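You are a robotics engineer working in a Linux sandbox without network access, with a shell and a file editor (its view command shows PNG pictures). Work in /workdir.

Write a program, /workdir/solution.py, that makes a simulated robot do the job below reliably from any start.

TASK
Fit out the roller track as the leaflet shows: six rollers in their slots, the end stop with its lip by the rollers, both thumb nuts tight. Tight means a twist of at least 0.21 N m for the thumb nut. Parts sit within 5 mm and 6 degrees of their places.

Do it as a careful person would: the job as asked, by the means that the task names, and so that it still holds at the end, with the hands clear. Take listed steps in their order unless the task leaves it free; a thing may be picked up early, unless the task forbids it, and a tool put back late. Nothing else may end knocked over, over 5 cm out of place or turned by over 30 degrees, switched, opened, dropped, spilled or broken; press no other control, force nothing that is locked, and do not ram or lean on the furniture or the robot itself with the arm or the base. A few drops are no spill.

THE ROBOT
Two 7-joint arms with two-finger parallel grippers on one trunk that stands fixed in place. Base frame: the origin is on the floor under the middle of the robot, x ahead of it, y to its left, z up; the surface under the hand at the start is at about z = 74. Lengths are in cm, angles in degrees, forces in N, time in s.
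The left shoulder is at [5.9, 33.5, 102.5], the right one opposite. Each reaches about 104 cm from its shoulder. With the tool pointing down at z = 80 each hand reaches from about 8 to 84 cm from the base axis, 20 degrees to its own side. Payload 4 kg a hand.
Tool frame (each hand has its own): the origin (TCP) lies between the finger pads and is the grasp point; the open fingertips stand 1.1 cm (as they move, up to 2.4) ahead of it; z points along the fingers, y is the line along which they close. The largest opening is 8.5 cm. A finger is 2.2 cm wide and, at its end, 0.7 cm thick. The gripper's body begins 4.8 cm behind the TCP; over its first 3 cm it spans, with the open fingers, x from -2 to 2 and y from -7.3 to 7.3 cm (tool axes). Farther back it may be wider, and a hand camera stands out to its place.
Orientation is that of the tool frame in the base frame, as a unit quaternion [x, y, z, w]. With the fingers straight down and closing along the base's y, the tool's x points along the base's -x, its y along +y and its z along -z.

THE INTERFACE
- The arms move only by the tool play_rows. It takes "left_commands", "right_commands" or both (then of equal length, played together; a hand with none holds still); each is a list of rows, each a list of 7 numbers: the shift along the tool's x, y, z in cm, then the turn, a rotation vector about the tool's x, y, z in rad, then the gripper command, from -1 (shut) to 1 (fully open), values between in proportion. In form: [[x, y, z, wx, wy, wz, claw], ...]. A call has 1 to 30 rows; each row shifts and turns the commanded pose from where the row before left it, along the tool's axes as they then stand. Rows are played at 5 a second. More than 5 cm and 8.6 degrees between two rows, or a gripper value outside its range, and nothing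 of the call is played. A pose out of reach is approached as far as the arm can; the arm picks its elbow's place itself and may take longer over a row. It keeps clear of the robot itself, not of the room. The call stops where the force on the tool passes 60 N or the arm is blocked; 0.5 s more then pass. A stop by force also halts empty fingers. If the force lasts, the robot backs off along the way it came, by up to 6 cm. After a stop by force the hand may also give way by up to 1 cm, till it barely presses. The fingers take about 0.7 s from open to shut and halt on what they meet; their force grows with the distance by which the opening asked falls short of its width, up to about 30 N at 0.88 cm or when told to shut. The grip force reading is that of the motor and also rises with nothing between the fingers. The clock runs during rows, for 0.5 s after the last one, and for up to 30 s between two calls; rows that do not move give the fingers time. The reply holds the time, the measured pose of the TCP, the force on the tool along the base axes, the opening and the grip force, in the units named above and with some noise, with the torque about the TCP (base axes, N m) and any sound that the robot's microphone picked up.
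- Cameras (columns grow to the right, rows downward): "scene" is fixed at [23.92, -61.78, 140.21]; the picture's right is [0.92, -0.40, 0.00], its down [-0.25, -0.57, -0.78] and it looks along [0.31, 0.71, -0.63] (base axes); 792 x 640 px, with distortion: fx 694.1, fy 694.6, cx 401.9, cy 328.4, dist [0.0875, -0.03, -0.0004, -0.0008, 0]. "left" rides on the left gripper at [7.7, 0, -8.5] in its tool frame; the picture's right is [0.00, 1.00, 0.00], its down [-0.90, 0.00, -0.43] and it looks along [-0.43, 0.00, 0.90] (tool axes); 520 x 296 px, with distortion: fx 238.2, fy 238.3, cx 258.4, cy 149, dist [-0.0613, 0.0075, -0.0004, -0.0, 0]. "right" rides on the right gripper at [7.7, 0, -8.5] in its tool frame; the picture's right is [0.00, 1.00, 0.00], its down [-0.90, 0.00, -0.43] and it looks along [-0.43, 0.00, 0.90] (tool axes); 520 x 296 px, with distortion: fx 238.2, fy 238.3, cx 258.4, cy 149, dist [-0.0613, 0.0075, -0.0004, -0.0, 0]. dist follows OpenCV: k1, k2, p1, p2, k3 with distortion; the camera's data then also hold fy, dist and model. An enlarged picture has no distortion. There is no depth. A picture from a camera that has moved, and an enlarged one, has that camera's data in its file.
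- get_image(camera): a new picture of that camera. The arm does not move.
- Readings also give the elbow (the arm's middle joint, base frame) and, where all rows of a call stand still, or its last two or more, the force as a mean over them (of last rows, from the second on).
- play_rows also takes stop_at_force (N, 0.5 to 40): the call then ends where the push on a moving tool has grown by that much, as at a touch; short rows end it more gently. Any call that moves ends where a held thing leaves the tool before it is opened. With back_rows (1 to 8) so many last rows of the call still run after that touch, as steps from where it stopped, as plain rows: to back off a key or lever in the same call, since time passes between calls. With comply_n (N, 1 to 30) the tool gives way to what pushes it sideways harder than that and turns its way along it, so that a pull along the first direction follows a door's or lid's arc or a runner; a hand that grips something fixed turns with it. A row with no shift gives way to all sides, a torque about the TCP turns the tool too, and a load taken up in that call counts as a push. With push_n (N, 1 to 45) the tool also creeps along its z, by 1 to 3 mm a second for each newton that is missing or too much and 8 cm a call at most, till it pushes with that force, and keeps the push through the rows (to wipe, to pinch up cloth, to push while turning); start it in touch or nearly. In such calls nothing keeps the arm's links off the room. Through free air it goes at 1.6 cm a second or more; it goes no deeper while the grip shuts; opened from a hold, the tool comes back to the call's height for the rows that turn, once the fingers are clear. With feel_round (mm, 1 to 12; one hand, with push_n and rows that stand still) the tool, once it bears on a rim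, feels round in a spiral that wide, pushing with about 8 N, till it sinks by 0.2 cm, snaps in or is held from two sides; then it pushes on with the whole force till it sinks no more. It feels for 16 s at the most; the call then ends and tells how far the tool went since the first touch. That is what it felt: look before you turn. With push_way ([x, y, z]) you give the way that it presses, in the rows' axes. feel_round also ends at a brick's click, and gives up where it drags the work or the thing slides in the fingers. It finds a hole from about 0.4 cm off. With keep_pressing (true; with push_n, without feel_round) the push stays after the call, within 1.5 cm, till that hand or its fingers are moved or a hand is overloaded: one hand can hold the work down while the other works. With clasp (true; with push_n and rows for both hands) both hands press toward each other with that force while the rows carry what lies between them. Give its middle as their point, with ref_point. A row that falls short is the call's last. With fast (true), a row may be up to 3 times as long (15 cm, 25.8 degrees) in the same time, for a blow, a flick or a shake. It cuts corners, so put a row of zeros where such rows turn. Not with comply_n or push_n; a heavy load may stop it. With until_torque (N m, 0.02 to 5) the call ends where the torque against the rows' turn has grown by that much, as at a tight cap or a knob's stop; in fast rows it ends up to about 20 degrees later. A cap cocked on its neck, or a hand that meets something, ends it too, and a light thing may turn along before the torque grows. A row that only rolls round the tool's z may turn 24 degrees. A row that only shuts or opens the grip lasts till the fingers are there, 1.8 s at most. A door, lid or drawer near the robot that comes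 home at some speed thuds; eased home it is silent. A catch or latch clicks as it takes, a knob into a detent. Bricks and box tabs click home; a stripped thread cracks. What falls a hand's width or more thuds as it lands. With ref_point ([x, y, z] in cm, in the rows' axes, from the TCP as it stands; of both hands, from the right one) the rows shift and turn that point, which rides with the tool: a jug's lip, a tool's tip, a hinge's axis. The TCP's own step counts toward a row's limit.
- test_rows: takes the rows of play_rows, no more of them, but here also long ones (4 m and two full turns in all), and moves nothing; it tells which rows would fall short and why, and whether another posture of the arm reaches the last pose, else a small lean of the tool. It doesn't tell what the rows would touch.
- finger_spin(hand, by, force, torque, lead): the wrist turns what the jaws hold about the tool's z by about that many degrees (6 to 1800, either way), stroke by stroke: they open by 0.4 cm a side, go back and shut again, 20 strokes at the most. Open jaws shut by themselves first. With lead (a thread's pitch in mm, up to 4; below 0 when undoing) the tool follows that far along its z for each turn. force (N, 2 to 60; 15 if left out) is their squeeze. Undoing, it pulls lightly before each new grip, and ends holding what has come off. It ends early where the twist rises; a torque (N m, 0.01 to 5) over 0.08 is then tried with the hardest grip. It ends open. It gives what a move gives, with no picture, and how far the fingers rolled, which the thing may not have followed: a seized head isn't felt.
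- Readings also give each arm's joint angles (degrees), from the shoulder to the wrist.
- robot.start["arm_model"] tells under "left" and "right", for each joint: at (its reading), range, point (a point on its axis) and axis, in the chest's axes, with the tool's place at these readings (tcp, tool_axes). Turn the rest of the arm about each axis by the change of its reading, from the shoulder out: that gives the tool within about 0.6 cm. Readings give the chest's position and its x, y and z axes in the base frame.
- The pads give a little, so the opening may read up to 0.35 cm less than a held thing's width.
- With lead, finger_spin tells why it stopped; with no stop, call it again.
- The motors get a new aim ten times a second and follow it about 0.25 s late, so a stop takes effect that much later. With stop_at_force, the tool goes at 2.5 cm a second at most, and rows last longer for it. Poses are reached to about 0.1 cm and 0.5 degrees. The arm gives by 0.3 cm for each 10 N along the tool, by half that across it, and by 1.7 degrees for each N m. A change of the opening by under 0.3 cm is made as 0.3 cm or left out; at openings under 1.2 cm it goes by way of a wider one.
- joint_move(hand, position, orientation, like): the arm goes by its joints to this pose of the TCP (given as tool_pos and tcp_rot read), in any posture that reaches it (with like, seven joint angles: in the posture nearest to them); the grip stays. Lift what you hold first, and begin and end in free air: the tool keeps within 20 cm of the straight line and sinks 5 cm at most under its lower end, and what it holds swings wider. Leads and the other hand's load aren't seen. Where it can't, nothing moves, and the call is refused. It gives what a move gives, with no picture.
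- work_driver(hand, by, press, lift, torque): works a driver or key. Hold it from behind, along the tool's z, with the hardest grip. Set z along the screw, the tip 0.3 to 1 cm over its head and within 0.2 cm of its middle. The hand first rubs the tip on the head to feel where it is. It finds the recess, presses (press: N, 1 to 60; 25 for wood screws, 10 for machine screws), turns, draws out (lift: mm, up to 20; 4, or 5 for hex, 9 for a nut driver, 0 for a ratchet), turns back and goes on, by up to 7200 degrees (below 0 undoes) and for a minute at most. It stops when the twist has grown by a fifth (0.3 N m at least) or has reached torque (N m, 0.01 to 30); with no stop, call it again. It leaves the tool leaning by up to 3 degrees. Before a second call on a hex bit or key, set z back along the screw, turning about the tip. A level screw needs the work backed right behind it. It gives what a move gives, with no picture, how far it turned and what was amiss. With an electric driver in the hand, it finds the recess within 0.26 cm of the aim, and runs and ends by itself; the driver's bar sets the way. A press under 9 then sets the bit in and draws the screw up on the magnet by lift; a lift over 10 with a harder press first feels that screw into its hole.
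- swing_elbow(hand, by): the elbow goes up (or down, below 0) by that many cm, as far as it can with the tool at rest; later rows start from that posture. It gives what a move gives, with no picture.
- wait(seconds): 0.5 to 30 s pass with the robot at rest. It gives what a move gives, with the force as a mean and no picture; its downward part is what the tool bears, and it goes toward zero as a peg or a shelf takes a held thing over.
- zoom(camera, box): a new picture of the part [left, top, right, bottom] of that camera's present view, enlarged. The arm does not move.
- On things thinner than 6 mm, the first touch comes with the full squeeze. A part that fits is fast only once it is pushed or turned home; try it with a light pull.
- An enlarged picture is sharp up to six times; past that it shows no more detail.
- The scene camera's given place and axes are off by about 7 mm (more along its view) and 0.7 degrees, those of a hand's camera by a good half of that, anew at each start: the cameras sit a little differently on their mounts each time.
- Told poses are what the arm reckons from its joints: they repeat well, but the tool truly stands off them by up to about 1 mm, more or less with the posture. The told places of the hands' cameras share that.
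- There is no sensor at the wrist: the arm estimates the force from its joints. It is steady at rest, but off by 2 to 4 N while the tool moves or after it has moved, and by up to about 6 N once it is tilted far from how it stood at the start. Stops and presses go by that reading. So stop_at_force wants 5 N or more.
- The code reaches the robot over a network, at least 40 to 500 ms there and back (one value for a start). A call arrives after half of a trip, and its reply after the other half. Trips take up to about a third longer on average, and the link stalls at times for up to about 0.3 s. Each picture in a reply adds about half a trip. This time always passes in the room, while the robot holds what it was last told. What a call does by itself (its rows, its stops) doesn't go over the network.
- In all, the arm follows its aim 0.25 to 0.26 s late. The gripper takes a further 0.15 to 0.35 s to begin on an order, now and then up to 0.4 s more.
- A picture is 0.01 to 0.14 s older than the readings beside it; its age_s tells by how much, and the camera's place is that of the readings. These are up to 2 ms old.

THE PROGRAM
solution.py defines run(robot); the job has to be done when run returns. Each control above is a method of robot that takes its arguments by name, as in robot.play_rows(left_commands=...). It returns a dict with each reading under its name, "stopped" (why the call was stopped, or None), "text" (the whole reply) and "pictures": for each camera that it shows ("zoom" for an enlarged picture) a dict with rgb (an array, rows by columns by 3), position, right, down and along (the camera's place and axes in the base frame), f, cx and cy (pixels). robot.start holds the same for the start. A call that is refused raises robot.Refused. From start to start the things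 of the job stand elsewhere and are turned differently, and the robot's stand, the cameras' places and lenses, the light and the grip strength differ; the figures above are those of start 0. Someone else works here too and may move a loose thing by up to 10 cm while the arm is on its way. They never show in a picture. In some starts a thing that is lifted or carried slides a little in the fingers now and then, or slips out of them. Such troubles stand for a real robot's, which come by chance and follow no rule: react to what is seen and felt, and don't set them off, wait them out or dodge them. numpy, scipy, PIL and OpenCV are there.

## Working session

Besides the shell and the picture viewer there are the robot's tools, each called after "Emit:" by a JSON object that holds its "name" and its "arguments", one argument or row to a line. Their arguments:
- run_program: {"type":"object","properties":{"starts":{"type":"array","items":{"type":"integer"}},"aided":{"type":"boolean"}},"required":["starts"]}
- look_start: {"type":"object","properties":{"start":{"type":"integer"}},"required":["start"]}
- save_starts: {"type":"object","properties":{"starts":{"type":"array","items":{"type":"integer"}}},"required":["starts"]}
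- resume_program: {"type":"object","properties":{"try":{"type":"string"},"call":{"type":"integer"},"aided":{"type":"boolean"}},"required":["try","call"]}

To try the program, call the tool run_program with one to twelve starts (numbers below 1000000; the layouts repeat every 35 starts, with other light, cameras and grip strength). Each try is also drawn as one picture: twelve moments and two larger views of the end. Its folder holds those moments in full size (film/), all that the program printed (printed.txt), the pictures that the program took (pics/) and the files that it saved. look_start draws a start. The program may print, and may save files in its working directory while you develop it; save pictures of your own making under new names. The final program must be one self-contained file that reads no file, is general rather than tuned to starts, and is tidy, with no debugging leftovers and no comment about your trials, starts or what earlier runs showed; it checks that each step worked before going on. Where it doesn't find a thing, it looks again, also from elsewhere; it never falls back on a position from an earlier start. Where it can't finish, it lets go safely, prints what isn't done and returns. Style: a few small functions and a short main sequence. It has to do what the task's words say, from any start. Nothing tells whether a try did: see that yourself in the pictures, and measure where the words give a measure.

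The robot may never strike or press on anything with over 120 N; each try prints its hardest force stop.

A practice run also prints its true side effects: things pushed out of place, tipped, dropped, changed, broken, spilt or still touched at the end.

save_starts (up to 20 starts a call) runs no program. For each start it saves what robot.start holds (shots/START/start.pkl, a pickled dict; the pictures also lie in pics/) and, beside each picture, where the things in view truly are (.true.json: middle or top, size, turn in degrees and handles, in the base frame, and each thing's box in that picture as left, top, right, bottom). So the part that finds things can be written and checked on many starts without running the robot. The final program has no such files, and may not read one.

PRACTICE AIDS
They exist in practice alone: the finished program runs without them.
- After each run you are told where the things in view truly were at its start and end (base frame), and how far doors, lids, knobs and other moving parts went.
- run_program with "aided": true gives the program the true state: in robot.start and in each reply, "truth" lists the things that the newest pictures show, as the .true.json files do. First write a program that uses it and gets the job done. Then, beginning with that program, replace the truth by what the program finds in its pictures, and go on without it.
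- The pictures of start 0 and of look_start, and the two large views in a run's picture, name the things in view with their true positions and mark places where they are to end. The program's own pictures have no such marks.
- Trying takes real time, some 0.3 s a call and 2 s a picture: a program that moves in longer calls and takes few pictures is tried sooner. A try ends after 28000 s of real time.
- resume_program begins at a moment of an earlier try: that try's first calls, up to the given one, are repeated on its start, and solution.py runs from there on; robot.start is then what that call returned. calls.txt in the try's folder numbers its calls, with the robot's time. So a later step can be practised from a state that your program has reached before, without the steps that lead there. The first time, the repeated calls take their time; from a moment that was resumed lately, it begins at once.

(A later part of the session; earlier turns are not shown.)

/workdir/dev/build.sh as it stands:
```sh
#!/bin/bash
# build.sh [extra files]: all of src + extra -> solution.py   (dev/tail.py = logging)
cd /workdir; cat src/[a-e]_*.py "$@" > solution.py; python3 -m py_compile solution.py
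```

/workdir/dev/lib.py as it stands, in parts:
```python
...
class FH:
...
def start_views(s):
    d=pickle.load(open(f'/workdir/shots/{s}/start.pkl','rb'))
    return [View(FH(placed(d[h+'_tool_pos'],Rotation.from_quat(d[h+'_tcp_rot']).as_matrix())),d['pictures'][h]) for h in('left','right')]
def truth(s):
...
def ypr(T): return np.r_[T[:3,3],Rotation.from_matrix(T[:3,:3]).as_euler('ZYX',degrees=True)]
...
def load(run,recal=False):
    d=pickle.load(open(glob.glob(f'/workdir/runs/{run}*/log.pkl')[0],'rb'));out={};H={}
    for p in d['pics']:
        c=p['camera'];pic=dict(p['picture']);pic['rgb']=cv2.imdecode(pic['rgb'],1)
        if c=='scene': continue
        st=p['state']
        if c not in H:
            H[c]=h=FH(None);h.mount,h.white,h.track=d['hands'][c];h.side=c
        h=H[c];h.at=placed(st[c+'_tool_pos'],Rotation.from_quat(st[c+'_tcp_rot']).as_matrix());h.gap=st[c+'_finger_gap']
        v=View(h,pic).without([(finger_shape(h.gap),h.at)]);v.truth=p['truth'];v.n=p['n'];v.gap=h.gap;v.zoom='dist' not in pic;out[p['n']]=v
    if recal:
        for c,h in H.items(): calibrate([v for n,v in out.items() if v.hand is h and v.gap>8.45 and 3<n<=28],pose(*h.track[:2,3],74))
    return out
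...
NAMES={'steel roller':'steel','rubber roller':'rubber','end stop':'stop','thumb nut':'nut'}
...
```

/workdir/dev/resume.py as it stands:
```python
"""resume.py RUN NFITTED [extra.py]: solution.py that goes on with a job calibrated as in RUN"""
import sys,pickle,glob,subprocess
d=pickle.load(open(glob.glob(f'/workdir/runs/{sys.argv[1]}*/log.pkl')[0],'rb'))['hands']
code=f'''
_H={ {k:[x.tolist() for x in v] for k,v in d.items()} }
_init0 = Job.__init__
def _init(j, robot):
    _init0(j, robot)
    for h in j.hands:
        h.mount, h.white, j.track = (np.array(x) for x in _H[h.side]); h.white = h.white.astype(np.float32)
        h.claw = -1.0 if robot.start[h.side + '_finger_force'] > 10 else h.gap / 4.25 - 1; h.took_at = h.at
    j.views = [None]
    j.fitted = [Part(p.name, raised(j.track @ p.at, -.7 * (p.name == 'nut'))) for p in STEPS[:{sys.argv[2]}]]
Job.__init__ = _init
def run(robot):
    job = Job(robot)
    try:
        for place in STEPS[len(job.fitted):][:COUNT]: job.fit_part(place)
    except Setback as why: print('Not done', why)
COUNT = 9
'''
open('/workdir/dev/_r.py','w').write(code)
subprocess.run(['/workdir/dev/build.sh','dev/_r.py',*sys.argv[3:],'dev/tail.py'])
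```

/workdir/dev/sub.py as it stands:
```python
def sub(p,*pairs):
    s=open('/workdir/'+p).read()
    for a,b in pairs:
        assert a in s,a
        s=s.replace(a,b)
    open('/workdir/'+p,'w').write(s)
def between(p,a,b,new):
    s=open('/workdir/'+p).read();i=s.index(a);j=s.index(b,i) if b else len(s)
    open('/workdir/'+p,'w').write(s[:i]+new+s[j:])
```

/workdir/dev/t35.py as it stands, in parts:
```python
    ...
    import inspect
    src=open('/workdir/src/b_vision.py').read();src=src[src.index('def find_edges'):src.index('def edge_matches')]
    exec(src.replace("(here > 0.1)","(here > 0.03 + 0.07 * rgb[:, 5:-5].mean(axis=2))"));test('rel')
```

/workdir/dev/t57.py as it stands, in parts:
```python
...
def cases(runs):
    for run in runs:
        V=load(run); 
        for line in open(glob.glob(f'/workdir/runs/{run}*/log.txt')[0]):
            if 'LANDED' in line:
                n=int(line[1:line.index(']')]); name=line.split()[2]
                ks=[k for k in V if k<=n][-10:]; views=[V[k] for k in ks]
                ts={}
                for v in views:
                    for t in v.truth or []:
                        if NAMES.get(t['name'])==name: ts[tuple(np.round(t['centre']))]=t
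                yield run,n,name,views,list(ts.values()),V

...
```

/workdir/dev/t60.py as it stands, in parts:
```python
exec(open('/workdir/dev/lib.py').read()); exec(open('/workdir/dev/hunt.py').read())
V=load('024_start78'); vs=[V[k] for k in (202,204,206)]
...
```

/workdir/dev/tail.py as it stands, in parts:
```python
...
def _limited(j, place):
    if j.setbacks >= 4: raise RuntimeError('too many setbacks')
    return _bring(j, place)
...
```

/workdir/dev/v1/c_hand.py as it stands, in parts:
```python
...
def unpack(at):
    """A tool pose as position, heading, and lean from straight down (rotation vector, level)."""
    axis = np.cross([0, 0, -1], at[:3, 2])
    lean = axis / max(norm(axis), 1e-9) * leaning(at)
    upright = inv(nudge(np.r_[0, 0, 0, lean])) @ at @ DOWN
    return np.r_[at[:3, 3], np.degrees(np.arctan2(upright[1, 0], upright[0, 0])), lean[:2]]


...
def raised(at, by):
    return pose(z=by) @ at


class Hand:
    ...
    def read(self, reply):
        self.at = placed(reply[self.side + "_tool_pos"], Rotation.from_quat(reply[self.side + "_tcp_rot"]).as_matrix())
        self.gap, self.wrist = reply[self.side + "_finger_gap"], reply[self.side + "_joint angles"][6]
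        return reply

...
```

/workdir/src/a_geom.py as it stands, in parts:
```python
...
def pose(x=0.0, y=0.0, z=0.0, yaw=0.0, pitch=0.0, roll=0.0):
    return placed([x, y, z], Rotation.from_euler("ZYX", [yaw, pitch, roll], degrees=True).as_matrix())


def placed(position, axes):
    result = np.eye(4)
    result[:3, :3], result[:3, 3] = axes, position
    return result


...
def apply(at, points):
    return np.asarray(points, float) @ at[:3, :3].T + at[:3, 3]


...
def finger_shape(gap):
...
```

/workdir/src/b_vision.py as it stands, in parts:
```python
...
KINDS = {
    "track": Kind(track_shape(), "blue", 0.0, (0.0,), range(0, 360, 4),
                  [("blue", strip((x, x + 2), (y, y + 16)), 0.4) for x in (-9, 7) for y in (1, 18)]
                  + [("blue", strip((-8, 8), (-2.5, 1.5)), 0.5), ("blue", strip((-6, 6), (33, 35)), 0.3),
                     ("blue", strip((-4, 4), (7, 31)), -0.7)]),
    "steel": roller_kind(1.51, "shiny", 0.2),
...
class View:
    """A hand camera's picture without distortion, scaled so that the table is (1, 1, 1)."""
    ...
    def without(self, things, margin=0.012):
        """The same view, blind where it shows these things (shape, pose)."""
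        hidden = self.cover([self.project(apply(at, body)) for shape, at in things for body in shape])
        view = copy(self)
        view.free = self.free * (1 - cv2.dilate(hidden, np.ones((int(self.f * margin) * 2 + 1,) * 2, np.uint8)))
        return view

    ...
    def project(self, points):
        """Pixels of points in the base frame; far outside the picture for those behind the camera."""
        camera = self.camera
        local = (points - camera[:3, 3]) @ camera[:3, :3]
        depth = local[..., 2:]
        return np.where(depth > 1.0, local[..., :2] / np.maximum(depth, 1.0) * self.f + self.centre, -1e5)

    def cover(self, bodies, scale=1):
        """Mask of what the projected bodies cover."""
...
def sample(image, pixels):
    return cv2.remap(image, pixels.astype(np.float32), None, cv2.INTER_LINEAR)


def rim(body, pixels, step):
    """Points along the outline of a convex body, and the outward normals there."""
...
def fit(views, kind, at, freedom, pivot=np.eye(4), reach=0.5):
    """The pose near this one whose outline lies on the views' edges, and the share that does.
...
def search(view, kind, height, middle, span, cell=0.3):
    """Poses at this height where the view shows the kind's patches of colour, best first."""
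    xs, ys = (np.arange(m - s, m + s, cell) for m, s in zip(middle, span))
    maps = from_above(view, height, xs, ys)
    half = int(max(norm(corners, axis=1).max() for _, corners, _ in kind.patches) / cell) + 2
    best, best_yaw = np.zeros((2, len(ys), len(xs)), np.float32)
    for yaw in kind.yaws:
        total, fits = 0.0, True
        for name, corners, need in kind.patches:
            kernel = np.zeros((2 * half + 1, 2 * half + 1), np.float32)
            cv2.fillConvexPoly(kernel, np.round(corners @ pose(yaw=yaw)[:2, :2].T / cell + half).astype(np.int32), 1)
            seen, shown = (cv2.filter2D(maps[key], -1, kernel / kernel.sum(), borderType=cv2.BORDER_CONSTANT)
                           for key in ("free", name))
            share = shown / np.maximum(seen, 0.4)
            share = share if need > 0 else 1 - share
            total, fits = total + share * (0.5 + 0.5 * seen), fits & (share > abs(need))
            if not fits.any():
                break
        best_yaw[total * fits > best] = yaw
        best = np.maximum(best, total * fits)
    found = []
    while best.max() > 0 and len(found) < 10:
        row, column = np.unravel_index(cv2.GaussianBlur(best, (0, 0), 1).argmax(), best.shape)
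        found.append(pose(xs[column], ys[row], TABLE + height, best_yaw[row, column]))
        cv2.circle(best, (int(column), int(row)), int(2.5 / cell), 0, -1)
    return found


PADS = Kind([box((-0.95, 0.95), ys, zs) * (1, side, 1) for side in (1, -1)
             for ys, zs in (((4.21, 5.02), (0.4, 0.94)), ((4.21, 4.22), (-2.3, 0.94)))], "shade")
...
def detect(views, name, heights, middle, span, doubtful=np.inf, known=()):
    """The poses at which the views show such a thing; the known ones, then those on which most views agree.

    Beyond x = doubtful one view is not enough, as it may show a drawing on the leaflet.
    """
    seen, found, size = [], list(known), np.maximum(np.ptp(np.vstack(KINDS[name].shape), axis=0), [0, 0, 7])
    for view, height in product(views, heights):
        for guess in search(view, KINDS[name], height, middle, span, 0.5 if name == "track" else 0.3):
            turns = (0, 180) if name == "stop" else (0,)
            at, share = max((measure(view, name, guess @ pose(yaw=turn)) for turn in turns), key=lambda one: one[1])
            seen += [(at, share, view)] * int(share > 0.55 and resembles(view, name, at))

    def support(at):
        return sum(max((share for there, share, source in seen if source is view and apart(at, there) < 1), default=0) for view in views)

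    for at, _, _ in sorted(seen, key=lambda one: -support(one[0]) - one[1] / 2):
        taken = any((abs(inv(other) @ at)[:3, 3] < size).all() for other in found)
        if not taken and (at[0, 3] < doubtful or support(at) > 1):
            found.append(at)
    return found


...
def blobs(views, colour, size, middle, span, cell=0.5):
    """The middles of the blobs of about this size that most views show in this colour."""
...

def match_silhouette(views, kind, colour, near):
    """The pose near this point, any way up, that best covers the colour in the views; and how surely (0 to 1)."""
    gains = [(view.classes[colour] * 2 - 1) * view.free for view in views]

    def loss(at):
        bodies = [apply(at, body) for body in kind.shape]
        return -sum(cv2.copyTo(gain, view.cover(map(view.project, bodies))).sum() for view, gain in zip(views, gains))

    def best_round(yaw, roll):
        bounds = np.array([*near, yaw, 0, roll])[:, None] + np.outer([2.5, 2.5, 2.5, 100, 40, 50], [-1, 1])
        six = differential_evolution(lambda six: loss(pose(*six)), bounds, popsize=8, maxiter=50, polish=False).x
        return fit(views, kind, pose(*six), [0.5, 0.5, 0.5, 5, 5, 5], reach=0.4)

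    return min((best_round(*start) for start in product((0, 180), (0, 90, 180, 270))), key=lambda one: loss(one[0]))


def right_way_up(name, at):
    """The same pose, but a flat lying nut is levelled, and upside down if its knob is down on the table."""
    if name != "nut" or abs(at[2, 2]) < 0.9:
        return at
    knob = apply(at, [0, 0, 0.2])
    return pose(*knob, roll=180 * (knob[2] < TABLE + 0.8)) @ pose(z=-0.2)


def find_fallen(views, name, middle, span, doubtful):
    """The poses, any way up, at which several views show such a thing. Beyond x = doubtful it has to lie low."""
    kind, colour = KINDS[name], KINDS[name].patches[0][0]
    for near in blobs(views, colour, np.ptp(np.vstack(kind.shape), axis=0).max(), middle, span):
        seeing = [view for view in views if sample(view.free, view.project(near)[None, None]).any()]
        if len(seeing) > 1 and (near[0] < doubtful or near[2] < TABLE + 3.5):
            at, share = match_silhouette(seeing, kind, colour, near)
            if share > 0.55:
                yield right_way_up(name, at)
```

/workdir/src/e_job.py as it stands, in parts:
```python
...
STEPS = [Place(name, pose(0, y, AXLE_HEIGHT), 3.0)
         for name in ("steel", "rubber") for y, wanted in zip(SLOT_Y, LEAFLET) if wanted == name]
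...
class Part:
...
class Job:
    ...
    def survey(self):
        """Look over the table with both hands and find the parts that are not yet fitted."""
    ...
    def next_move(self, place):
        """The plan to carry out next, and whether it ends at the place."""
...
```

```bash
cd /workdir; tail -n 12 dev/o1.txt | tail -n 9; tail -n 8 dev/o2.txt; cat > dev/t62.py <<'E'
exec(open('/workdir/dev/t57.py').read().split("def spots")[0])
kind=KINDS['nut']
for run,n,name,views,ts,V in cases(['024_start'+s for s in sys.argv[1:]]):
    if name!='nut': continue
    T=views[0].hand.track
    B=list(blobs(views,'dark',2.91,apply(T,[-4,16,0])[:2],(28,56)))
    for t in ts:
        d=[norm(b-t['centre']) for b in B]; k=int(np.argmin(d))
        if t['centre'][2]<70 or t['centre'][0]>T[0,3]+30: continue
        s=f"{run[-2:]} {n} {apply(inv(T),t['centre']).round(1)} t{t['tilt']:3d} rank {k} d {d[k]:.1f}"
        if d[k]>2.5: print(s); continue
        near=B[k]
        seeing=[v for v in views if sample(v.free,v.project(near)[None,None]).any()]
        out=[]
        for hyp in ([pose()],[pose(roll=180)],[pose(yaw=y,roll=90) for y in range(0,360,45)]):
            best=None
            for h in hyp:
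                at=pose(*near)@h
                at=fit(seeing,kind,at,[1,1,1,0,0,0],reach=1.0)[0]
                at,sh=fit(seeing,kind,at,[.3,.3,.3,0,10*(len(hyp)>1),0],reach=0.3)
                if best is None or sh>best[1]: best=at,sh
            out.append(f"{best[1]:.2f} e{norm(best[0][:3,3]-t['centre']):.1f}")
        print(s,len(seeing),'|',' | '.join(out),flush=True)
E
(python3 dev/t62.py 70 71 72 73 74 > dev/o3.txt 2>&1 &) ; timeout 560 python3 dev/t62.py 75 76 77 78 79 > dev/o4.txt 2>&1; sleep 15; cat dev/o3.txt dev/o4.txt
```

```text
     PLAN stop [11. 11.  3.] right aside cost 24.8 take [  69.    3.   81. -101.   31.   -7.] give [ 44.  -6.  79. -90.  48.   0.] goal [-14.   3.   0.  90.   0.   0.] 1s
73 266 nut true [ 7.6 -0.   6.9] t0 [11.4 10.2  0.8] t180 54s
     nut [ 11.4  10.2   0.6  24.   -2.8 140.8] mid [11.4 10.2  0.6]
     NOPLAN no such part is in sight and within reach
74 174 stop true [17.6 29.6  2. ] t90 78s
     stop [ 15.2  29.5   2.1 -87.5   0.  -90.4] mid [17.7 29.6  2.1]
     nut [ 15.5   7.5   1.1  37.3  10.6 -69.1] mid [15.5  7.5  1.1]
     nut [  12.2   -0.9    1.5  147.9  -27.2 -138.5] mid [12.2 -0.9  1.5]
     PLAN stop [15. 29.  2.] left aside cost 15.7 take [75. 21. 78. 92. -0.  0.] give [46. -6. 78. 90.  0.  0.] goal [-14.   3.   2. -90.   0. -90.] 2s
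     stop [10.5 10.4  3.6 40.  19.6 13. ] mid [11.5 10.5  5.9]
     nut [ 12.1  -0.1   1.3 -27.2  17.3 135.6] mid [12.1 -0.1  1.3]
     nut [11.7  7.1  0.8 -0.   0.   0. ] mid [11.7  7.1  0.8]
     PLAN stop [10. 10.  4.] right final cost 15.5 take [  71.   -7.   82. -145.   12.    4.] give [  60.  -17.   83. -180.    0.  -24.] goal [ 0.  0.  5. -0.  0.  0.] 1s
78 200 nut true [15.7  5.9  0.8] t0 [  1.7 -10.2   1.5] t90 66s
     nut [  1.7 -10.2   1.5  17.    2.1  87.2] mid [  1.7 -10.2   1.5]
     nut [  15.7    6.1    1.2 -166.4    4.2 -138.7] mid [15.7  6.1  1.2]
     PLAN nut [16.  6.  1.] left aside cost 16.9 take [ 75.  -3.  78.  91.  -7. -14.] give [ 44.  -2.  77. 135. -34. -34.] goal [-14.   6.   2. 135.  80. 180.] 4s
70 244 [-0.6 -0.8  5.8] t  0 rank 1 d 0.3 6 | 0.93 e0.1 | 0.94 e0.5 | 0.55 e0.3
70 244 [12.  -7.3  0.8] t  0 rank 0 d 0.3 6 | 0.95 e0.2 | 0.94 e0.5 | 0.72 e0.7
70 278 [-0.6 -0.8  5.8] t  0 rank 0 d 0.3 6 | 0.93 e0.1 | 0.93 e0.5 | 0.54 e0.3
70 278 [11.9  8.   0.8] t  0 rank 1 d 0.2 6 | 0.95 e0.1 | 0.95 e0.5 | 0.55 e0.6
70 312 [-0.6 -0.8  5.8] t  0 rank 0 d 0.3 6 | 0.93 e0.1 | 0.93 e0.5 | 0.54 e0.3
70 352 [-0.7 -0.8  5.8] t  0 rank 0 d 0.4 6 | 0.91 e0.1 | 0.90 e0.5 | 0.52 e0.7
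70 386 [-10.4   1.6   1. ] t172 rank 6 d 1.1 4 | 0.59 e0.4 | 0.60 e0.1 | 0.49 e0.6
71 261 [15.   6.7  0.8] t  0 rank 0 d 1.2 4 | 0.76 e0.1 | 0.75 e0.4 | 0.62 e0.5
71 261 [10.4  6.3  0.8] t  0 rank 0 d 4.8
71 292 [15.   6.7  0.8] t  0 rank 0 d 1.2 4 | 0.79 e0.1 | 0.79 e0.4 | 0.61 e0.5
71 292 [10.4  6.3  0.8] t  0 rank 0 d 4.8
71 326 [5.9 6.7 6.3] t176 rank 5 d 0.4 7 | 0.60 e0.4 | 0.60 e0.1 | 0.46 e0.8
71 326 [10.4  6.3  0.8] t  0 rank 5 d 6.8
71 356 [5.9 6.7 6.3] t176 rank 6 d 0.7 7 | 0.59 e0.4 | 0.59 e0.1 | 0.46 e0.8
71 356 [10.4  6.3  0.8] t  0 rank 6 d 6.8
72 391 [18.5 16.5  0.8] t  0 rank 0 d 0.2 6 | 0.97 e0.1 | 0.97 e0.4 | 0.62 e0.5
72 391 [18.3  1.1  0.8] t180 rank 1 d 0.4 5 | 0.98 e0.5 | 0.97 e0.1 | 0.75 e0.5
72 431 [14.7 34.9  0.8] t180 rank 0 d 0.3 5 | 0.98 e0.5 | 0.98 e0.1 | 0.66 e0.4
72 431 [18.3  1.1  0.8] t180 rank 1 d 0.4 5 | 0.97 e0.5 | 0.97 e0.1 | 0.77 e0.5
75 230 [-14.5   2.9   0.8] t  0 rank 1 d 0.2 5 | 0.96 e0.1 | 0.96 e0.5 | 0.63 e0.8
75 230 [-21.5  -4.7   0.8] t  0 rank 0 d 0.3 3 | 0.97 e0.1 | 0.97 e0.4 | 0.61 e0.6
75 264 [-14.5   2.9   0.8] t  0 rank 1 d 0.2 5 | 0.93 e0.0 | 0.93 e0.4 | 0.60 e0.7
75 264 [-14.6  -2.4   0.8] t180 rank 0 d 0.2 4 | 0.94 e0.5 | 0.94 e0.1 | 0.63 e0.7
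75 304 [-11.2  -1.6   0.8] t  0 rank 6 d 2.3 4 | 0.71 e0.1 | 0.71 e0.4 | 0.51 e0.6
75 304 [-14.6  -2.4   0.8] t180 rank 0 d 0.2 4 | 0.94 e0.5 | 0.94 e0.1 | 0.61 e0.7
```

```bash
cd /workdir; sleep 200; cat dev/o3.txt dev/o4.txt | grep -v "^7[0125] "; pgrep -f t62
```

```text
73 232 [ 7.6 -0.   6.9] t  0 rank 1 d 0.6 5 | 0.98 e0.1 | 0.97 e0.5 | 0.58 e0.3
73 232 [16.2  7.   0.8] t  0 rank 0 d 0.3 4 | 0.99 e0.0 | 0.99 e0.4 | 0.66 e0.7
73 266 [ 7.6 -0.   6.9] t  0 rank 1 d 0.6 4 | 0.95 e0.1 | 0.94 e0.5 | 0.55 e0.4
73 266 [11.4 10.2  0.8] t180 rank 0 d 1.3 6 | 0.90 e0.6 | 0.90 e0.2 | 0.55 e0.6
73 296 [ 7.6 -0.   6.9] t  0 rank 1 d 0.6 5 | 0.97 e0.1 | 0.97 e0.5 | 0.62 e0.3
73 296 [11.4 10.2  0.8] t180 rank 0 d 0.4 7 | 0.93 e0.5 | 0.93 e0.1 | 0.53 e0.7
8207
```

```bash
cd /workdir; ps aux --sort=-%cpu | head -5; free -m; cat dev/o4.txt | wc -l
```

```text
USER       PID %CPU %MEM    VSZ   RSS TTY      STAT START   TIME COMMAND
agent     8254  3.6  0.0   7112  2344 ?        R    14:00   0:00 ps aux --sort=-%cpu
root        52  2.2  0.0      0     0 ?        R    06:09  10:47 [kswapd0]
               total        used        free      shared  buff/cache   available
Mem:            3984        3899          85          13          58          85
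Swap:              0           0           0
6
```

```bash
cd /workdir; pkill -f t61.py; pkill -f t62.py; cat > dev/cs.py <<'E'
exec(open('/workdir/dev/lib.py').read())
def view_of(d,p,H):
    c=p['camera'];pic=dict(p['picture']);pic['rgb']=cv2.imdecode(pic['rgb'],1);st=p['state']
    if c not in H:
        H[c]=h=FH(None);h.mount,h.white,h.track=d['hands'][c];h.side=c
    h=H[c];h.at=placed(st[c+'_tool_pos'],Rotation.from_quat(st[c+'_tcp_rot']).as_matrix());h.gap=st[c+'_finger_gap']
    v=View(h,pic).without([(finger_shape(h.gap),h.at)]);v.truth=p['truth'];v.n=p['n'];v.gap=h.gap
    return v
def cases(starts,want=lambda s,n,name:True):
    for s in starts:
        run=f'/workdir/runs/024_start{s}'; d=pickle.load(open(run+'/log.pkl','rb'))
        for line in open(run+'/log.txt'):
            if 'LANDED' in line:
                n=int(line[1:line.index(']')]); name=line.split()[2]
                if not want(s,n,name): continue
                H={}; views=[view_of(d,p,H) for p in [p for p in d['pics'] if p['n']<=n][-10:]]
                ts={}
                for v in views:
                    for t in v.truth or []:
                        if NAMES.get(t['name'])==name: ts[tuple(np.round(t['centre']))]=t
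                yield s,n,name,views,list(ts.values())
E
python3 - <<'E'
exec(open('/workdir/dev/sub.py').read())
import re
p='/workdir/src/b_vision.py'; s=open(p).read()
a=s.index('def match_silhouette'); b=s.index('def right_way_up')
s=s[:a]+'''def match_silhouette(views, kind, near, yaw, roll):
    """The pose round this one that best covers the kind's colour in the views."""
    gains = [(view.classes[kind.colour] * 2 - 1) * view.free for view in views]

    def loss(six):
        bodies = [apply(pose(*six), body) for body in kind.shape]
        return -sum(cv2.copyTo(gain, view.cover(map(view.project, bodies))).sum() for view, gain in zip(views, gains))

    bounds = np.array([*near, yaw, 0, roll])[:, None] + np.outer([2.5, 2.5, 2.5, 100, 40, 50], [-1, 1])
    return pose(*differential_evolution(loss, bounds, popsize=8, maxiter=50, polish=False).x)


def tumbled_fits(views, name, near):
    """Poses near this point, with their shares: the stop any way up, a nut flat or on its rim."""
    kind = KINDS[name]
    if name == "stop":
        for yaw, roll in product((0, 180), (0, 90, 180, 270)):
            yield fit(views, kind, match_silhouette(views, kind, near, yaw, roll), [0.5, 0.5, 0.5, 5, 5, 5], reach=0.4)
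    else:
        for yaw, roll in [(0, 0), *product(range(0, 360, 45), [90])]:
            at = fit(views, kind, pose(*near, yaw, 0, roll), [1, 1, 1, 0, 0, 0], reach=1.0)[0]
            yield fit(views, kind, at, [0.3, 0.3, 0.3, 0, roll / 9, 0], reach=0.3)


'''+s[b:]
s=s.replace('''            at, share = match_silhouette(seeing, kind, colour, near)
''','''            at, share = max(tumbled_fits(seeing, name, near), key=lambda one: one[1])
''')
open(p,'w').write(s)
E
cat > dev/t61.py <<'E'
# offline: re-survey + next_move on the 024 landings
exec(open('/workdir/dev/cs.py').read())
class R: start=pickle.load(open('/workdir/shots/0/start.pkl','rb')); Refused=Exception
CASES={'70':[(202,6),(386,7)],'71':[(219,6),(326,7)],'72':[(349,6)],'73':[(266,7)],'74':[(174,6),(216,7),(324,7)],'75':[(264,7)],'76':[(199,7),(239,7)],'77':[(244,6)],'78':[(200,7)],'79':[(200,6),(342,7)]}
_tf=tumbled_fits
def tumbled_fits(views,name,near):
    r=list(_tf(views,name,near))
    if max(x[1] for x in r)>.45: print('        ',name,apply(inv(j.track),near).round(0),len(views),np.array([x[1] for x in r]))
    return r
for s,n,name,views,ts in cases(sys.argv[1:] or CASES,lambda s,n,name:n in dict(CASES[s])):
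        nf=dict(CASES[s])[n]
        j=Job(R); j.track=views[0].hand.track; j.views=[None]
        j.fitted=[Part(p.name, raised(j.track @ p.at, -.7 * (p.name == 'nut'))) for p in STEPS[:nf]]
        it=iter([views[:5],views[5:]]); j.look_round=lambda h,sh: next(it)
        print(s,n,name,'true',*[f"{apply(inv(j.track),t['centre']).round(1)} t{t['tilt']}" for t in ts])
        t=time.time(); j.survey(); t1=time.time()-t
        for p in j.loose: print('    ',p.name,ypr(inv(j.track)@p.at).round(1),'mid',apply(inv(j.track)@p.at,[0,0,2.5*(p.name=='stop')]).round(1))
        t=time.time()
        try:
            plan,final=j.next_move(STEPS[nf])
            print('     PLAN',plan.part.name,apply(inv(j.track),plan.part.at[:3,3]).round(0),plan.hand.side,'final' if final else 'aside',f'cost {plan.cost:.1f} take',unpack(plan.part.at@plan.take).round(0),'give',unpack(plan.goal@plan.give).round(0),'goal',ypr(inv(j.track)@plan.goal).round(0),f'{t1:.0f}s {time.time()-t:.0f}s',flush=True)
        except Setback as e: print('     NOPLAN',e,flush=True)
E
export OMP_NUM_THREADS=1 OPENBLAS_NUM_THREADS=1; (python3 dev/t61.py 70 71 72 73 74 > dev/o1.txt 2>&1 &) ; timeout 560 python3 dev/t61.py 75 76 77 78 79 > dev/o2.txt 2>&1; cat dev/o1.txt dev/o2.txt
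```

```text
70 202 stop true [15.2 18.   0.3] t128
         stop [14. 18.  1.] 6 [0.56 0.61 0.85 0.76 0.42 0.85 0.85 0.76]
         nut [12. -7.  1.] 6 [0.96 0.6  0.68 0.66 0.55 0.59 0.66 0.59 0.42]
         nut [-14.   6.   1.] 5 [0.92 0.52 0.52 0.53 0.51 0.52 0.57 0.62 0.61]
     stop [ 13.2  17.6   1.7  96.8   0.2 128. ] mid [15.2 17.9  0.2]
     nut [12.  -7.4  0.9  0.   0.   0. ] mid [12.  -7.4  0.9]
     nut [-14.5   6.    0.9   0.    0.    0. ] mid [-14.5   6.    0.9]
     PLAN stop [13. 18.  2.] left aside cost 21.4 take [ 74.  15.  78.  97. -13.   4.] give [ 44.  19.  78.  86. -13. -39.] goal [-14.  21.   2.  90.   0.  50.] 22s 1s
70 386 nut true [-10.4   1.6   1. ] t172 [42.5 -5.2  1.5] t90
         nut [-10.   2.   2.] 4 [0.59 0.44 0.48 0.49 0.43 0.37 0.34 0.39 0.42]
     nut [-10.3   1.6   0.6   0.    0.    0. ] mid [-10.3   1.6   0.6]
     PLAN nut [-10.   2.   1.] right final cost 19.4 take [ 49.  -7.  77. 165.  -2.  -9.] give [  67.   -9.   83. -165.    2.   -9.] goal [   8.    0.    7. -165.    0.    0.] 3s 0s
71 219 stop true [11.5 10.9  5.5] t19
         stop [12.  9.  2.] 6 [0.73 0.39 0.68 0.29 0.37 0.37 0.41 0.44]
         nut [17. -1.  1.] 6 [0.94 0.62 0.68 0.58 0.42 0.61 0.68 0.6  0.55]
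         nut [15.  7.  2.] 4 [0.79 0.5  0.5  0.49 0.41 0.57 0.58 0.46 0.53]
         nut [15.  0.  3.] 5 [0.93 0.6  0.71 0.63 0.44 0.51 0.72 0.62 0.57]
     stop [11.2 10.1  3.1 64.8 19.8 -0.8] mid [11.5 10.9  5.5]
     nut [16.1 -1.4  0.9  0.1  0.   0. ] mid [16.1 -1.4  0.9]
     nut [15.   6.6  0.8  0.1  0.   0. ] mid [15.   6.6  0.8]
     PLAN stop [11. 10.  3.] right final cost 17.1 take [  70.    3.   81. -115.   11.   -6.] give [ 60.  -7.  83. 180.  -0. -32.] goal [ 0.  0.  5. -0.  0.  0.] 38s 0s
71 326 nut true [5.9 6.7 6.3] t176 [10.4  6.3  0.8] t0
         nut [6. 7. 6.] 7 [0.6  0.35 0.32 0.41 0.3  0.39 0.39 0.46 0.4 ]
     nut [5.9 6.6 5.9 0.1 0.  0. ] mid [5.9 6.6 5.9]
     PLAN nut [6. 7. 6.] right aside cost 12.6 take [  66.   -2.   82. -150.   -0.    0.] give [  46.  -12.   77. -150.   -0.    0.] goal [ -14.   -3.    1. -150.    0.    0.] 4s 2s
75 264 nut true [-14.5   2.9   0.8] t0 [-14.6  -2.4   0.8] t180
         nut [-15.  -2.   1.] 4 [0.94 0.62 0.49 0.44 0.5  0.49 0.61 0.6  0.63]
         nut [-15.   3.   1.] 5 [0.93 0.55 0.52 0.55 0.54 0.52 0.55 0.6  0.55]
         nut [-15.  -0.   4.] 2 [0.99 0.67 0.51 0.46 0.52 0.55 0.46 0.42 0.63]
     nut [-14.6  -2.4   0.7  -0.    0.  180. ] mid [-14.6  -2.4   0.7]
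     nut [-14.5   2.9   0.8  -0.    0.    0. ] mid [-14.5   2.9   0.8]
     PLAN nut [-14.   3.   1.] right final cost 13.7 take [  50.   -6.   77. -150.    1.   -3.] give [  73.   -9.   83. -165.    1.   -3.] goal [   8.    0.    7. -165.    0.    0.] 4s 0s
76 199 nut true [15.8 12.9  0.8] t0 [  5.7 -22.5   0.8] t180
         nut [16. 13.  1.] 5 [1.   0.54 0.56 0.53 0.54 0.39 0.51 0.64 0.54]
         nut [  5. -22.   1.] 4 [0.99 0.63 0.63 0.6  0.7  0.76 0.64 0.56 0.6 ]
         nut [  5. -20.   3.] 3 [0.98 0.69 0.61 0.57 0.63 0.71 0.6  0.43 0.61]
     nut [15.8 12.8  0.8 -0.   0.   0. ] mid [15.8 12.8  0.8]
     nut [  5.7 -22.5   0.8  -0.    0.  180. ] mid [  5.7 -22.5   0.8]
     PLAN nut [16. 13.  1.] left final cost 18.9 take [76. 14. 77. 15.  1. -3.] give [  68.    1.   83. -150.   -2.    3.] goal [   8.    0.    7. -150.    0.    0.] 3s 0s
76 239 nut true [18.9 11.9  0.8] t180 [  5.7 -22.5   0.8] t180
         nut [19. 12.  1.] 5 [0.93 0.59 0.56 0.59 0.37 0.39 0.52 0.64 0.55]
         nut [  5. -23.   1.] 4 [1.   0.6  0.65 0.61 0.65 0.72 0.65 0.42 0.59]
         nut [  5. -21.   3.] 3 [0.93 0.67 0.58 0.56 0.62 0.69 0.66 0.42 0.62]
     nut [ 18.9  11.8   0.7  -0.    0.  180. ] mid [18.9 11.8  0.7]
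     nut [  5.7 -22.5   0.7  -0.    0.  180. ] mid [  5.7 -22.5   0.7]
     PLAN nut [19. 12.  1.] left aside cost 19.1 take [ 78.  14.  77. -60. -28. -16.] give [ 44.   5.  77. 150. -24. -42.] goal [ -14.    3.    2.  150.   80. -180.] 3s 3s
77 244 stop true [11.5 10.5  5.9] t23
         stop [10.  9.  3.] 6 [0.77 0.19 0.67 0.37 0.39 0.25 0.32 0.34]
         nut [12.  0.  1.] 7 [0.8  0.5  0.51 0.42 0.36 0.5  0.53 0.44 0.45]
     stop [10.5 10.4  3.6 40.  19.6 13. ] mid [11.5 10.5  5.9]
     nut [11.9 -0.3  0.8 -0.   0.   0. ] mid [11.9 -0.3  0.8]
     nut [11.7  7.1  0.8 -0.   0.   0. ] mid [11.7  7.1  0.8]
     PLAN stop [10. 10.  4.] right final cost 15.5 take [  71.   -7.   82. -145.   12.    4.] give [  60.  -17.   83. -180.    0.  -24.] goal [ 0.  0.  5. -0.  0.  0.] 38s 0s
78 200 nut true [15.7  5.9  0.8] t0 [  1.7 -10.2   1.5] t90
         nut [  2. -10.   1.] 6 [0.58 0.9  0.91 0.38 0.39 0.75 0.68 0.42 0.47]
         nut [16.  6.  1.] 4 [1.   0.63 0.63 0.66 0.58 0.55 0.63 0.61 0.62]
     nut [  1.7 -10.1   1.6  19.4  -0.   90. ] mid [  1.7 -10.1   1.6]
     nut [15.7  5.9  0.8 -0.   0.   0. ] mid [15.7  5.9  0.8]
     PLAN nut [16.  6.  1.] right final cost 19.1 take [75. -3. 77.  0.  0. -9.] give [ 68.  -9.  83. 165.   2.   9.] goal [  8.   0.   7. 165.   0.   0.] 3s 0s
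79 200 stop true [-0.6  4.   7.3] t84
         stop [-1.  3.  5.] 7 [0.44 0.08 0.25 0.69 0.06 0.61 0.23 0.32]
         nut [17.  4.  1.] 5 [1.   0.67 0.7  0.71 0.61 0.59 0.74 0.61 0.55]
         nut [-14.  -0.   1.] 4 [1.   0.63 0.57 0.57 0.54 0.48 0.45 0.67 0.6 ]
     stop [ -0.8   1.5   7.   -3.5   0.2 -83.9] mid [-0.6  4.   7.2]
     nut [16.5  3.8  0.8  0.   0.   0. ] mid [16.5  3.8  0.8]
     nut [-14.5   0.1   0.9   0.    0.    0. ] mid [-14.5   0.1   0.9]
     PLAN stop [-1.  1.  7.] right aside cost 12.9 take [ 59.  -7.  83. 176.   6.  -0.] give [ 45.   6.  78. -90.  -0.   0.] goal [-14.  15.   2.  90.   0. -90.] 47s 2s
79 342 nut true [ 1.8 -0.5  5.8] t0 [17.8  4.6  1.5] t90
         nut [18.  5.  1.] 4 [0.62 0.45 0.89 0.94 0.53 0.53 0.61 0.85 0.44]
     nut [17.8  4.6  1.5 83.7  0.  90. ] mid [17.8  4.6  1.5]
     nut [-3.9  1.6  0.8  0.   0.   0. ] mid [-3.9  1.6  0.8]
     PLAN nut [18.  5.  2.] right aside cost 16.6 take [ 76.  -4.  77. 174.  -5. -42.] give [  44.  -10.   78. -150.   16.  -28.] goal [ -15.    0.    2. -150.   80.  180.] 3s 3s
```

```bash
cd /workdir; tail -n +26 dev/o1.txt | grep -v "^        "; cat dev/sub.py; python3 - <<'E'
p='/workdir/src/b_vision.py'; s=open(p).read()
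s=s.replace("seen, found, size = [], list(known), np","seen, found, size = [], [], np")
a=s.index("    for at, _, _ in sorted(seen, key"); b=s.index("    return found\n\n\ndef locate")
s=s[:a]+'''    seen.sort(key=lambda one: -support(one[0]) - one[1] / 2)
    for at in [*known, *(at for at, _, _ in seen if at[0, 3] < doubtful or support(at) > 1)]:
        if not any((abs(inv(other) @ at)[:3, 3] < size).all() for other in found):
            found.append(at)
'''+s[b:]
open(p,'w').write(s)
E
grep -n "def detect" -A 26 src/b_vision.py
```

```text
72 349 stop true [11.2 11.4  5. ] t16
     stop [11.1 10.8  2.6 78.3 16.4 -0.3] mid [11.2 11.5  5. ]
     nut [18.6 16.5  0.8 -0.   0.   0. ] mid [18.6 16.5  0.8]
     nut [15.4  1.5  0.8 -0.   0.   0. ] mid [15.4  1.5  0.8]
     PLAN stop [11. 11.  3.] right aside cost 24.8 take [  69.    3.   81. -101.   31.   -7.] give [ 44.  -6.  79. -90.  48.   0.] goal [-14.   3.   0.  90.   0.   0.] 40s 1s
73 266 nut true [ 7.6 -0.   6.9] t0 [11.4 10.2  0.8] t180
     nut [ 11.5  10.2   0.7   0.    0.  180. ] mid [11.5 10.2  0.7]
     nut [ 7.6 -0.   7.   0.   0.   0. ] mid [ 7.6 -0.   7. ]
     PLAN nut [ 8. -0.  7.] right final cost 13.5 take [  68.   -9.   83. -165.   -0.    0.] give [  68.   -9.   83. -165.   -0.    0.] goal [   8.    0.    7. -165.    0.    0.] 3s 0s
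74 174 stop true [17.6 29.6  2. ] t90
     stop [ 15.2  29.5   2.1 -87.6  -0.1 -90.4] mid [17.7 29.6  2.1]
     nut [15.4  7.6  1.  -0.   0.   0. ] mid [15.4  7.6  1. ]
     nut [12.1 -1.1  0.9 -0.   0.   0. ] mid [12.1 -1.1  0.9]
     PLAN stop [15. 29.  2.] left aside cost 15.7 take [75. 21. 78. 92. -0.  0.] give [46. -6. 78. 90.  0.  0.] goal [-14.   3.   2. -90.   0. -90.] 15s 2s
74 216 nut true [15.3  7.5  0.8] t0 [ 7.4 -9.8  1.6] t0
     nut [15.4  7.6  0.9 -0.   0.   0. ] mid [15.4  7.6  0.9]
     nut [ 7.6 -9.8  1.6 -0.   0.   0. ] mid [ 7.6 -9.8  1.6]
     PLAN nut [  8. -10.   2.] right aside cost 12.1 take [  68.  -19.   78. -165.   -0.    0.] give [  46.  -12.   77. -150.   -0.    0.] goal [ -14.   -3.    1. -150.    0.    0.] 2s 1s
74 324 nut true [ 4.  -0.9  5.8] t0 [12.4 -5.3  0.8] t180
     nut [ 4.1 -0.9  5.8 -0.   0.   0. ] mid [ 4.1 -0.9  5.8]
     nut [ 12.5  -5.2   0.7  -0.    0.  180. ] mid [12.5 -5.2  0.7]
     PLAN nut [ 4. -1.  6.] right aside cost 12.5 take [ 64. -10.  82. 135.   0.   0.] give [  46.  -12.   77. -150.   -0.    0.] goal [ -14.   -3.    1. -150.    0.    0.] 3s 1s
def sub(p,*pairs):
    s=open('/workdir/'+p).read()
    for a,b in pairs:
        assert a in s,a
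        s=s.replace(a,b)
    open('/workdir/'+p,'w').write(s)
def between(p,a,b,new):
    s=open('/workdir/'+p).read();i=s.index(a);j=s.index(b,i) if b else len(s)
    open('/workdir/'+p,'w').write(s[:i]+new+s[j:])
308:def detect(views, name, heights, middle, span, doubtful=np.inf, known=()):
309-    """The poses at which the views show such a thing; the known ones, then those on which most views agree.
310-
311-    Beyond x = doubtful one view is not enough, as it may show a drawing on the leaflet.
312-    """
313-    seen, found, size = [], [], np.maximum(np.ptp(np.vstack(KINDS[name].shape), axis=0), [0, 0, 7])
314-    for view, height in product(views, heights):
315-        for guess in search(view, KINDS[name], height, middle, span, 0.5 if name == "track" else 0.3):
316-            turns = (0, 180) if name == "stop" else (0,)
317-            at, share = max((measure(view, name, guess @ pose(yaw=turn)) for turn in turns), key=lambda one: one[1])
318-            seen += [(at, share, view)] * int(share > 0.55 and resembles(view, name, at))
319-
320-    def support(at):
321-        return sum(max((share for there, share, source in seen if source is view and apart(at, there) < 1), default=0) for view in views)
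322-
323-    seen.sort(key=lambda one: -support(one[0]) - one[1] / 2)
324-    for at in [*known, *(at for at, _, _ in seen if at[0, 3] < doubtful or support(at) > 1)]:
325-        if not any((abs(inv(other) @ at)[:3, 3] < size).all() for other in found):
326-            found.append(at)
327-    return found
328-
329-
330-def locate(views, name, at):
331-    """The pose near this one on which all views agree, now free in height too."""
332-    return fit(views, KINDS[name], at, np.maximum(FREEDOM[name], [0, 0, 0.5, 0, 0, 0]), reach=0.3)[0]
333-
334-
```

```bash
cd /workdir; sed -i 's/if j.setbacks >= 4: raise/if j.setbacks >= 6: raise/' dev/tail.py; python3 dev/resume.py 024_start76 7; sed -n 195,203p runs/024_start76/calls.txt | cut -c1-150
```

```text
195 386.1 s get_image
196 390.9 s play_rows
197 391.0 s get_image
198 393.8 s play_rows
199 393.9 s get_image
200 400.1 s play_rows
201 400.2 s get_image
202 403.6 s play_rows
203 403.7 s get_image
```

Emit:
{"name": "resume_program", "arguments": {
  "try": "024_start76",
  "call": 199,
  "aided": true
}}

```text
start 76: the program ran to its end; ended at 416 s after 40 calls; force stops 0; side effects: none; picture: runs/025_start76/film.png
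truly, at the start (base frame, cm): steel roller middle [53.0, -13.6, 76.3], turned 94.0 degrees; steel roller middle [59.8, 55.1, 76.3], turned 76.0 degrees; steel roller middle [53.4, -19.8, 76.3], turned 94.0 degrees; rubber roller middle [58.3, 49.1, 76.3], turned 76.0 degrees; steel roller middle [56.8, 43.1, 76.3], turned 76.0 degrees; rubber roller middle [52.5, -7.4, 76.3], turned 94.0 degrees; end stop middle [73.8, 41.2, 76.5], turned 10.0 degrees; thumb nut middle [75.8, 14.1, 74.8], turned 171.0 degrees; thumb nut middle [70.7, -3.9, 74.8], turned -164.0 degrees; roller board middle [53.0, -13.6, 74.6], turned -86.0 degrees; tape hub middle [55.3, -30.6, 76.4], turned 90.0 degrees; roller board middle [58.3, 49.1, 74.6], turned -104.0 degrees; hub board middle [60.0, -36.0, 74.6], turned -90.0 degrees; tape hub middle [55.3, -41.4, 76.4], turned 90.0 degrees
truly, at the end (base frame, cm): steel roller middle [60.1, 23.0, 78.0], turned 90.0 degrees; steel roller middle [60.0, 28.0, 78.0], turned 90.0 degrees; steel roller middle [60.0, 13.0, 78.0], turned 90.0 degrees; rubber roller middle [60.1, 18.0, 78.0], turned 90.0 degrees; steel roller middle [60.0, 33.0, 78.0], turned 90.0 degrees; rubber roller middle [60.0, 8.0, 78.0], turned 90.0 degrees; end stop middle [60.0, 1.1, 81.5], turned -90.0 degrees; thumb nut middle [75.8, 14.1, 74.8], turned 171.0 degrees; thumb nut middle [65.7, -21.3, 74.8], turned 134.0 degrees; roller board middle [52.9, -13.5, 74.6], turned -86.0 degrees; roller track leaflet middle [91.0, 19.1, 87.3], turned -92.0 degrees; roller board middle [58.3, 49.1, 74.6], turned -104.0 degrees; address label middle [54.5, 72.5, 81.5], turned -90.0 degrees; label feeder middle [58.6, 72.5, 77.7], turned -90.0 degrees
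nut: 1.0070588235294116 is not a number from -1 to 1
nut: 1.0070588235294116 is not a number from -1 to 1
nut: 1.0070588235294116 is not a number from -1 to 1
nut: 1.0070588235294116 is not a number from -1 to 1
nut: 1.0070588235294116 is not a number from -1 to 1
nut: 1.0070588235294116 is not a number from -1 to 1
nut: 1.0070588235294116 is not a number from -1 to 1
nut: 1.0070588235294116 is not a number from -1 to 1
nut: 1.0070588235294116 is not a number from -1 to 1
nut: 1.0070588235294116 is not a number from -1 to 1
nut: 1.0070588235294116 is not a number from -1 to 1
nut: 1.0070588235294116 is not a number from -1 to 1
nut: 1.0070588235294116 is not a number from -1 to 1
nut: 1.0070588235294116 is not a number from -1 to 1
nut: 1.0070588235294116 is not a number from -1 to 1
nut: 1.0070588235294116 is not a number from -1 to 1
nut: 1.0070588235294116 is not a number from -1 to 1
nut: 1.0070588235294116 is not a number from -1 to 1
nut: 1.0070588235294116 is not a number from -1 to 1
nut: 1.0070588235294116 is not a number from -1 to 1
Not done no try worked
```

```bash
cd /workdir; sed -i "s|else h.gap / 4.25 - 1;|else min(h.gap / 4.25 - 1, 1.0);|" dev/resume.py; python3 dev/resume.py 024_start76 7
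```

```text
(no output)
```

Emit:
{"name": "resume_program", "arguments": {
  "try": "024_start76",
  "call": 199,
  "aided": true
}}

```text
start 76: the program ran to its end; ended at 1524 s after 336 calls; force stops 0; side effects: none; picture: runs/026_start76/film.png
truly, at the start (base frame, cm): steel roller middle [53.0, -13.6, 76.3], turned 94.0 degrees; steel roller middle [59.8, 55.1, 76.3], turned 76.0 degrees; steel roller middle [53.4, -19.8, 76.3], turned 94.0 degrees; rubber roller middle [58.3, 49.1, 76.3], turned 76.0 degrees; steel roller middle [56.8, 43.1, 76.3], turned 76.0 degrees; rubber roller middle [52.5, -7.4, 76.3], turned 94.0 degrees; end stop middle [73.8, 41.2, 76.5], turned 10.0 degrees; thumb nut middle [75.8, 14.1, 74.8], turned 171.0 degrees; thumb nut middle [70.7, -3.9, 74.8], turned -164.0 degrees; roller board middle [53.0, -13.6, 74.6], turned -86.0 degrees; tape hub middle [55.3, -30.6, 76.4], turned 90.0 degrees; roller board middle [58.3, 49.1, 74.6], turned -104.0 degrees; hub board middle [60.0, -36.0, 74.6], turned -90.0 degrees; tape hub middle [55.3, -41.4, 76.4], turned 90.0 degrees
truly, at the end (base frame, cm): steel roller middle [60.1, 23.0, 78.0], turned 90.0 degrees; steel roller middle [60.0, 28.0, 78.0], turned 90.0 degrees; steel roller middle [60.0, 13.0, 78.0], turned 90.0 degrees; rubber roller middle [60.1, 18.0, 78.0], turned 90.0 degrees; steel roller middle [60.0, 33.0, 78.0], turned 90.0 degrees; rubber roller middle [60.0, 8.0, 78.0], turned 90.0 degrees; end stop middle [60.0, 1.1, 81.5], turned -90.0 degrees; thumb nut middle [67.6, 1.2, 80.2], turned -19.0 degrees; thumb nut middle [52.4, 1.2, 80.2], turned -87.0 degrees; roller board middle [52.9, -13.5, 74.6], turned -86.0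 degrees; tape hub middle [55.3, -41.4, 76.4], turned 90.0 degrees; tape hub middle [55.3, -30.6, 76.4], turned 90.0 degrees; hub board middle [60.0, -36.0, 74.6], turned -90.0 degrees; triple tape dispenser middle [61.5, -57.0, 78.6], turned -90.0 degrees; tape hub middle [64.7, -36.0, 76.4], turned 90.0 degrees; roller track leaflet middle [91.0, 19.1, 87.3], turned -92.0 degrees
nut: the part has slipped out
nut: the part has slipped out
nut: the grip missed the part
```

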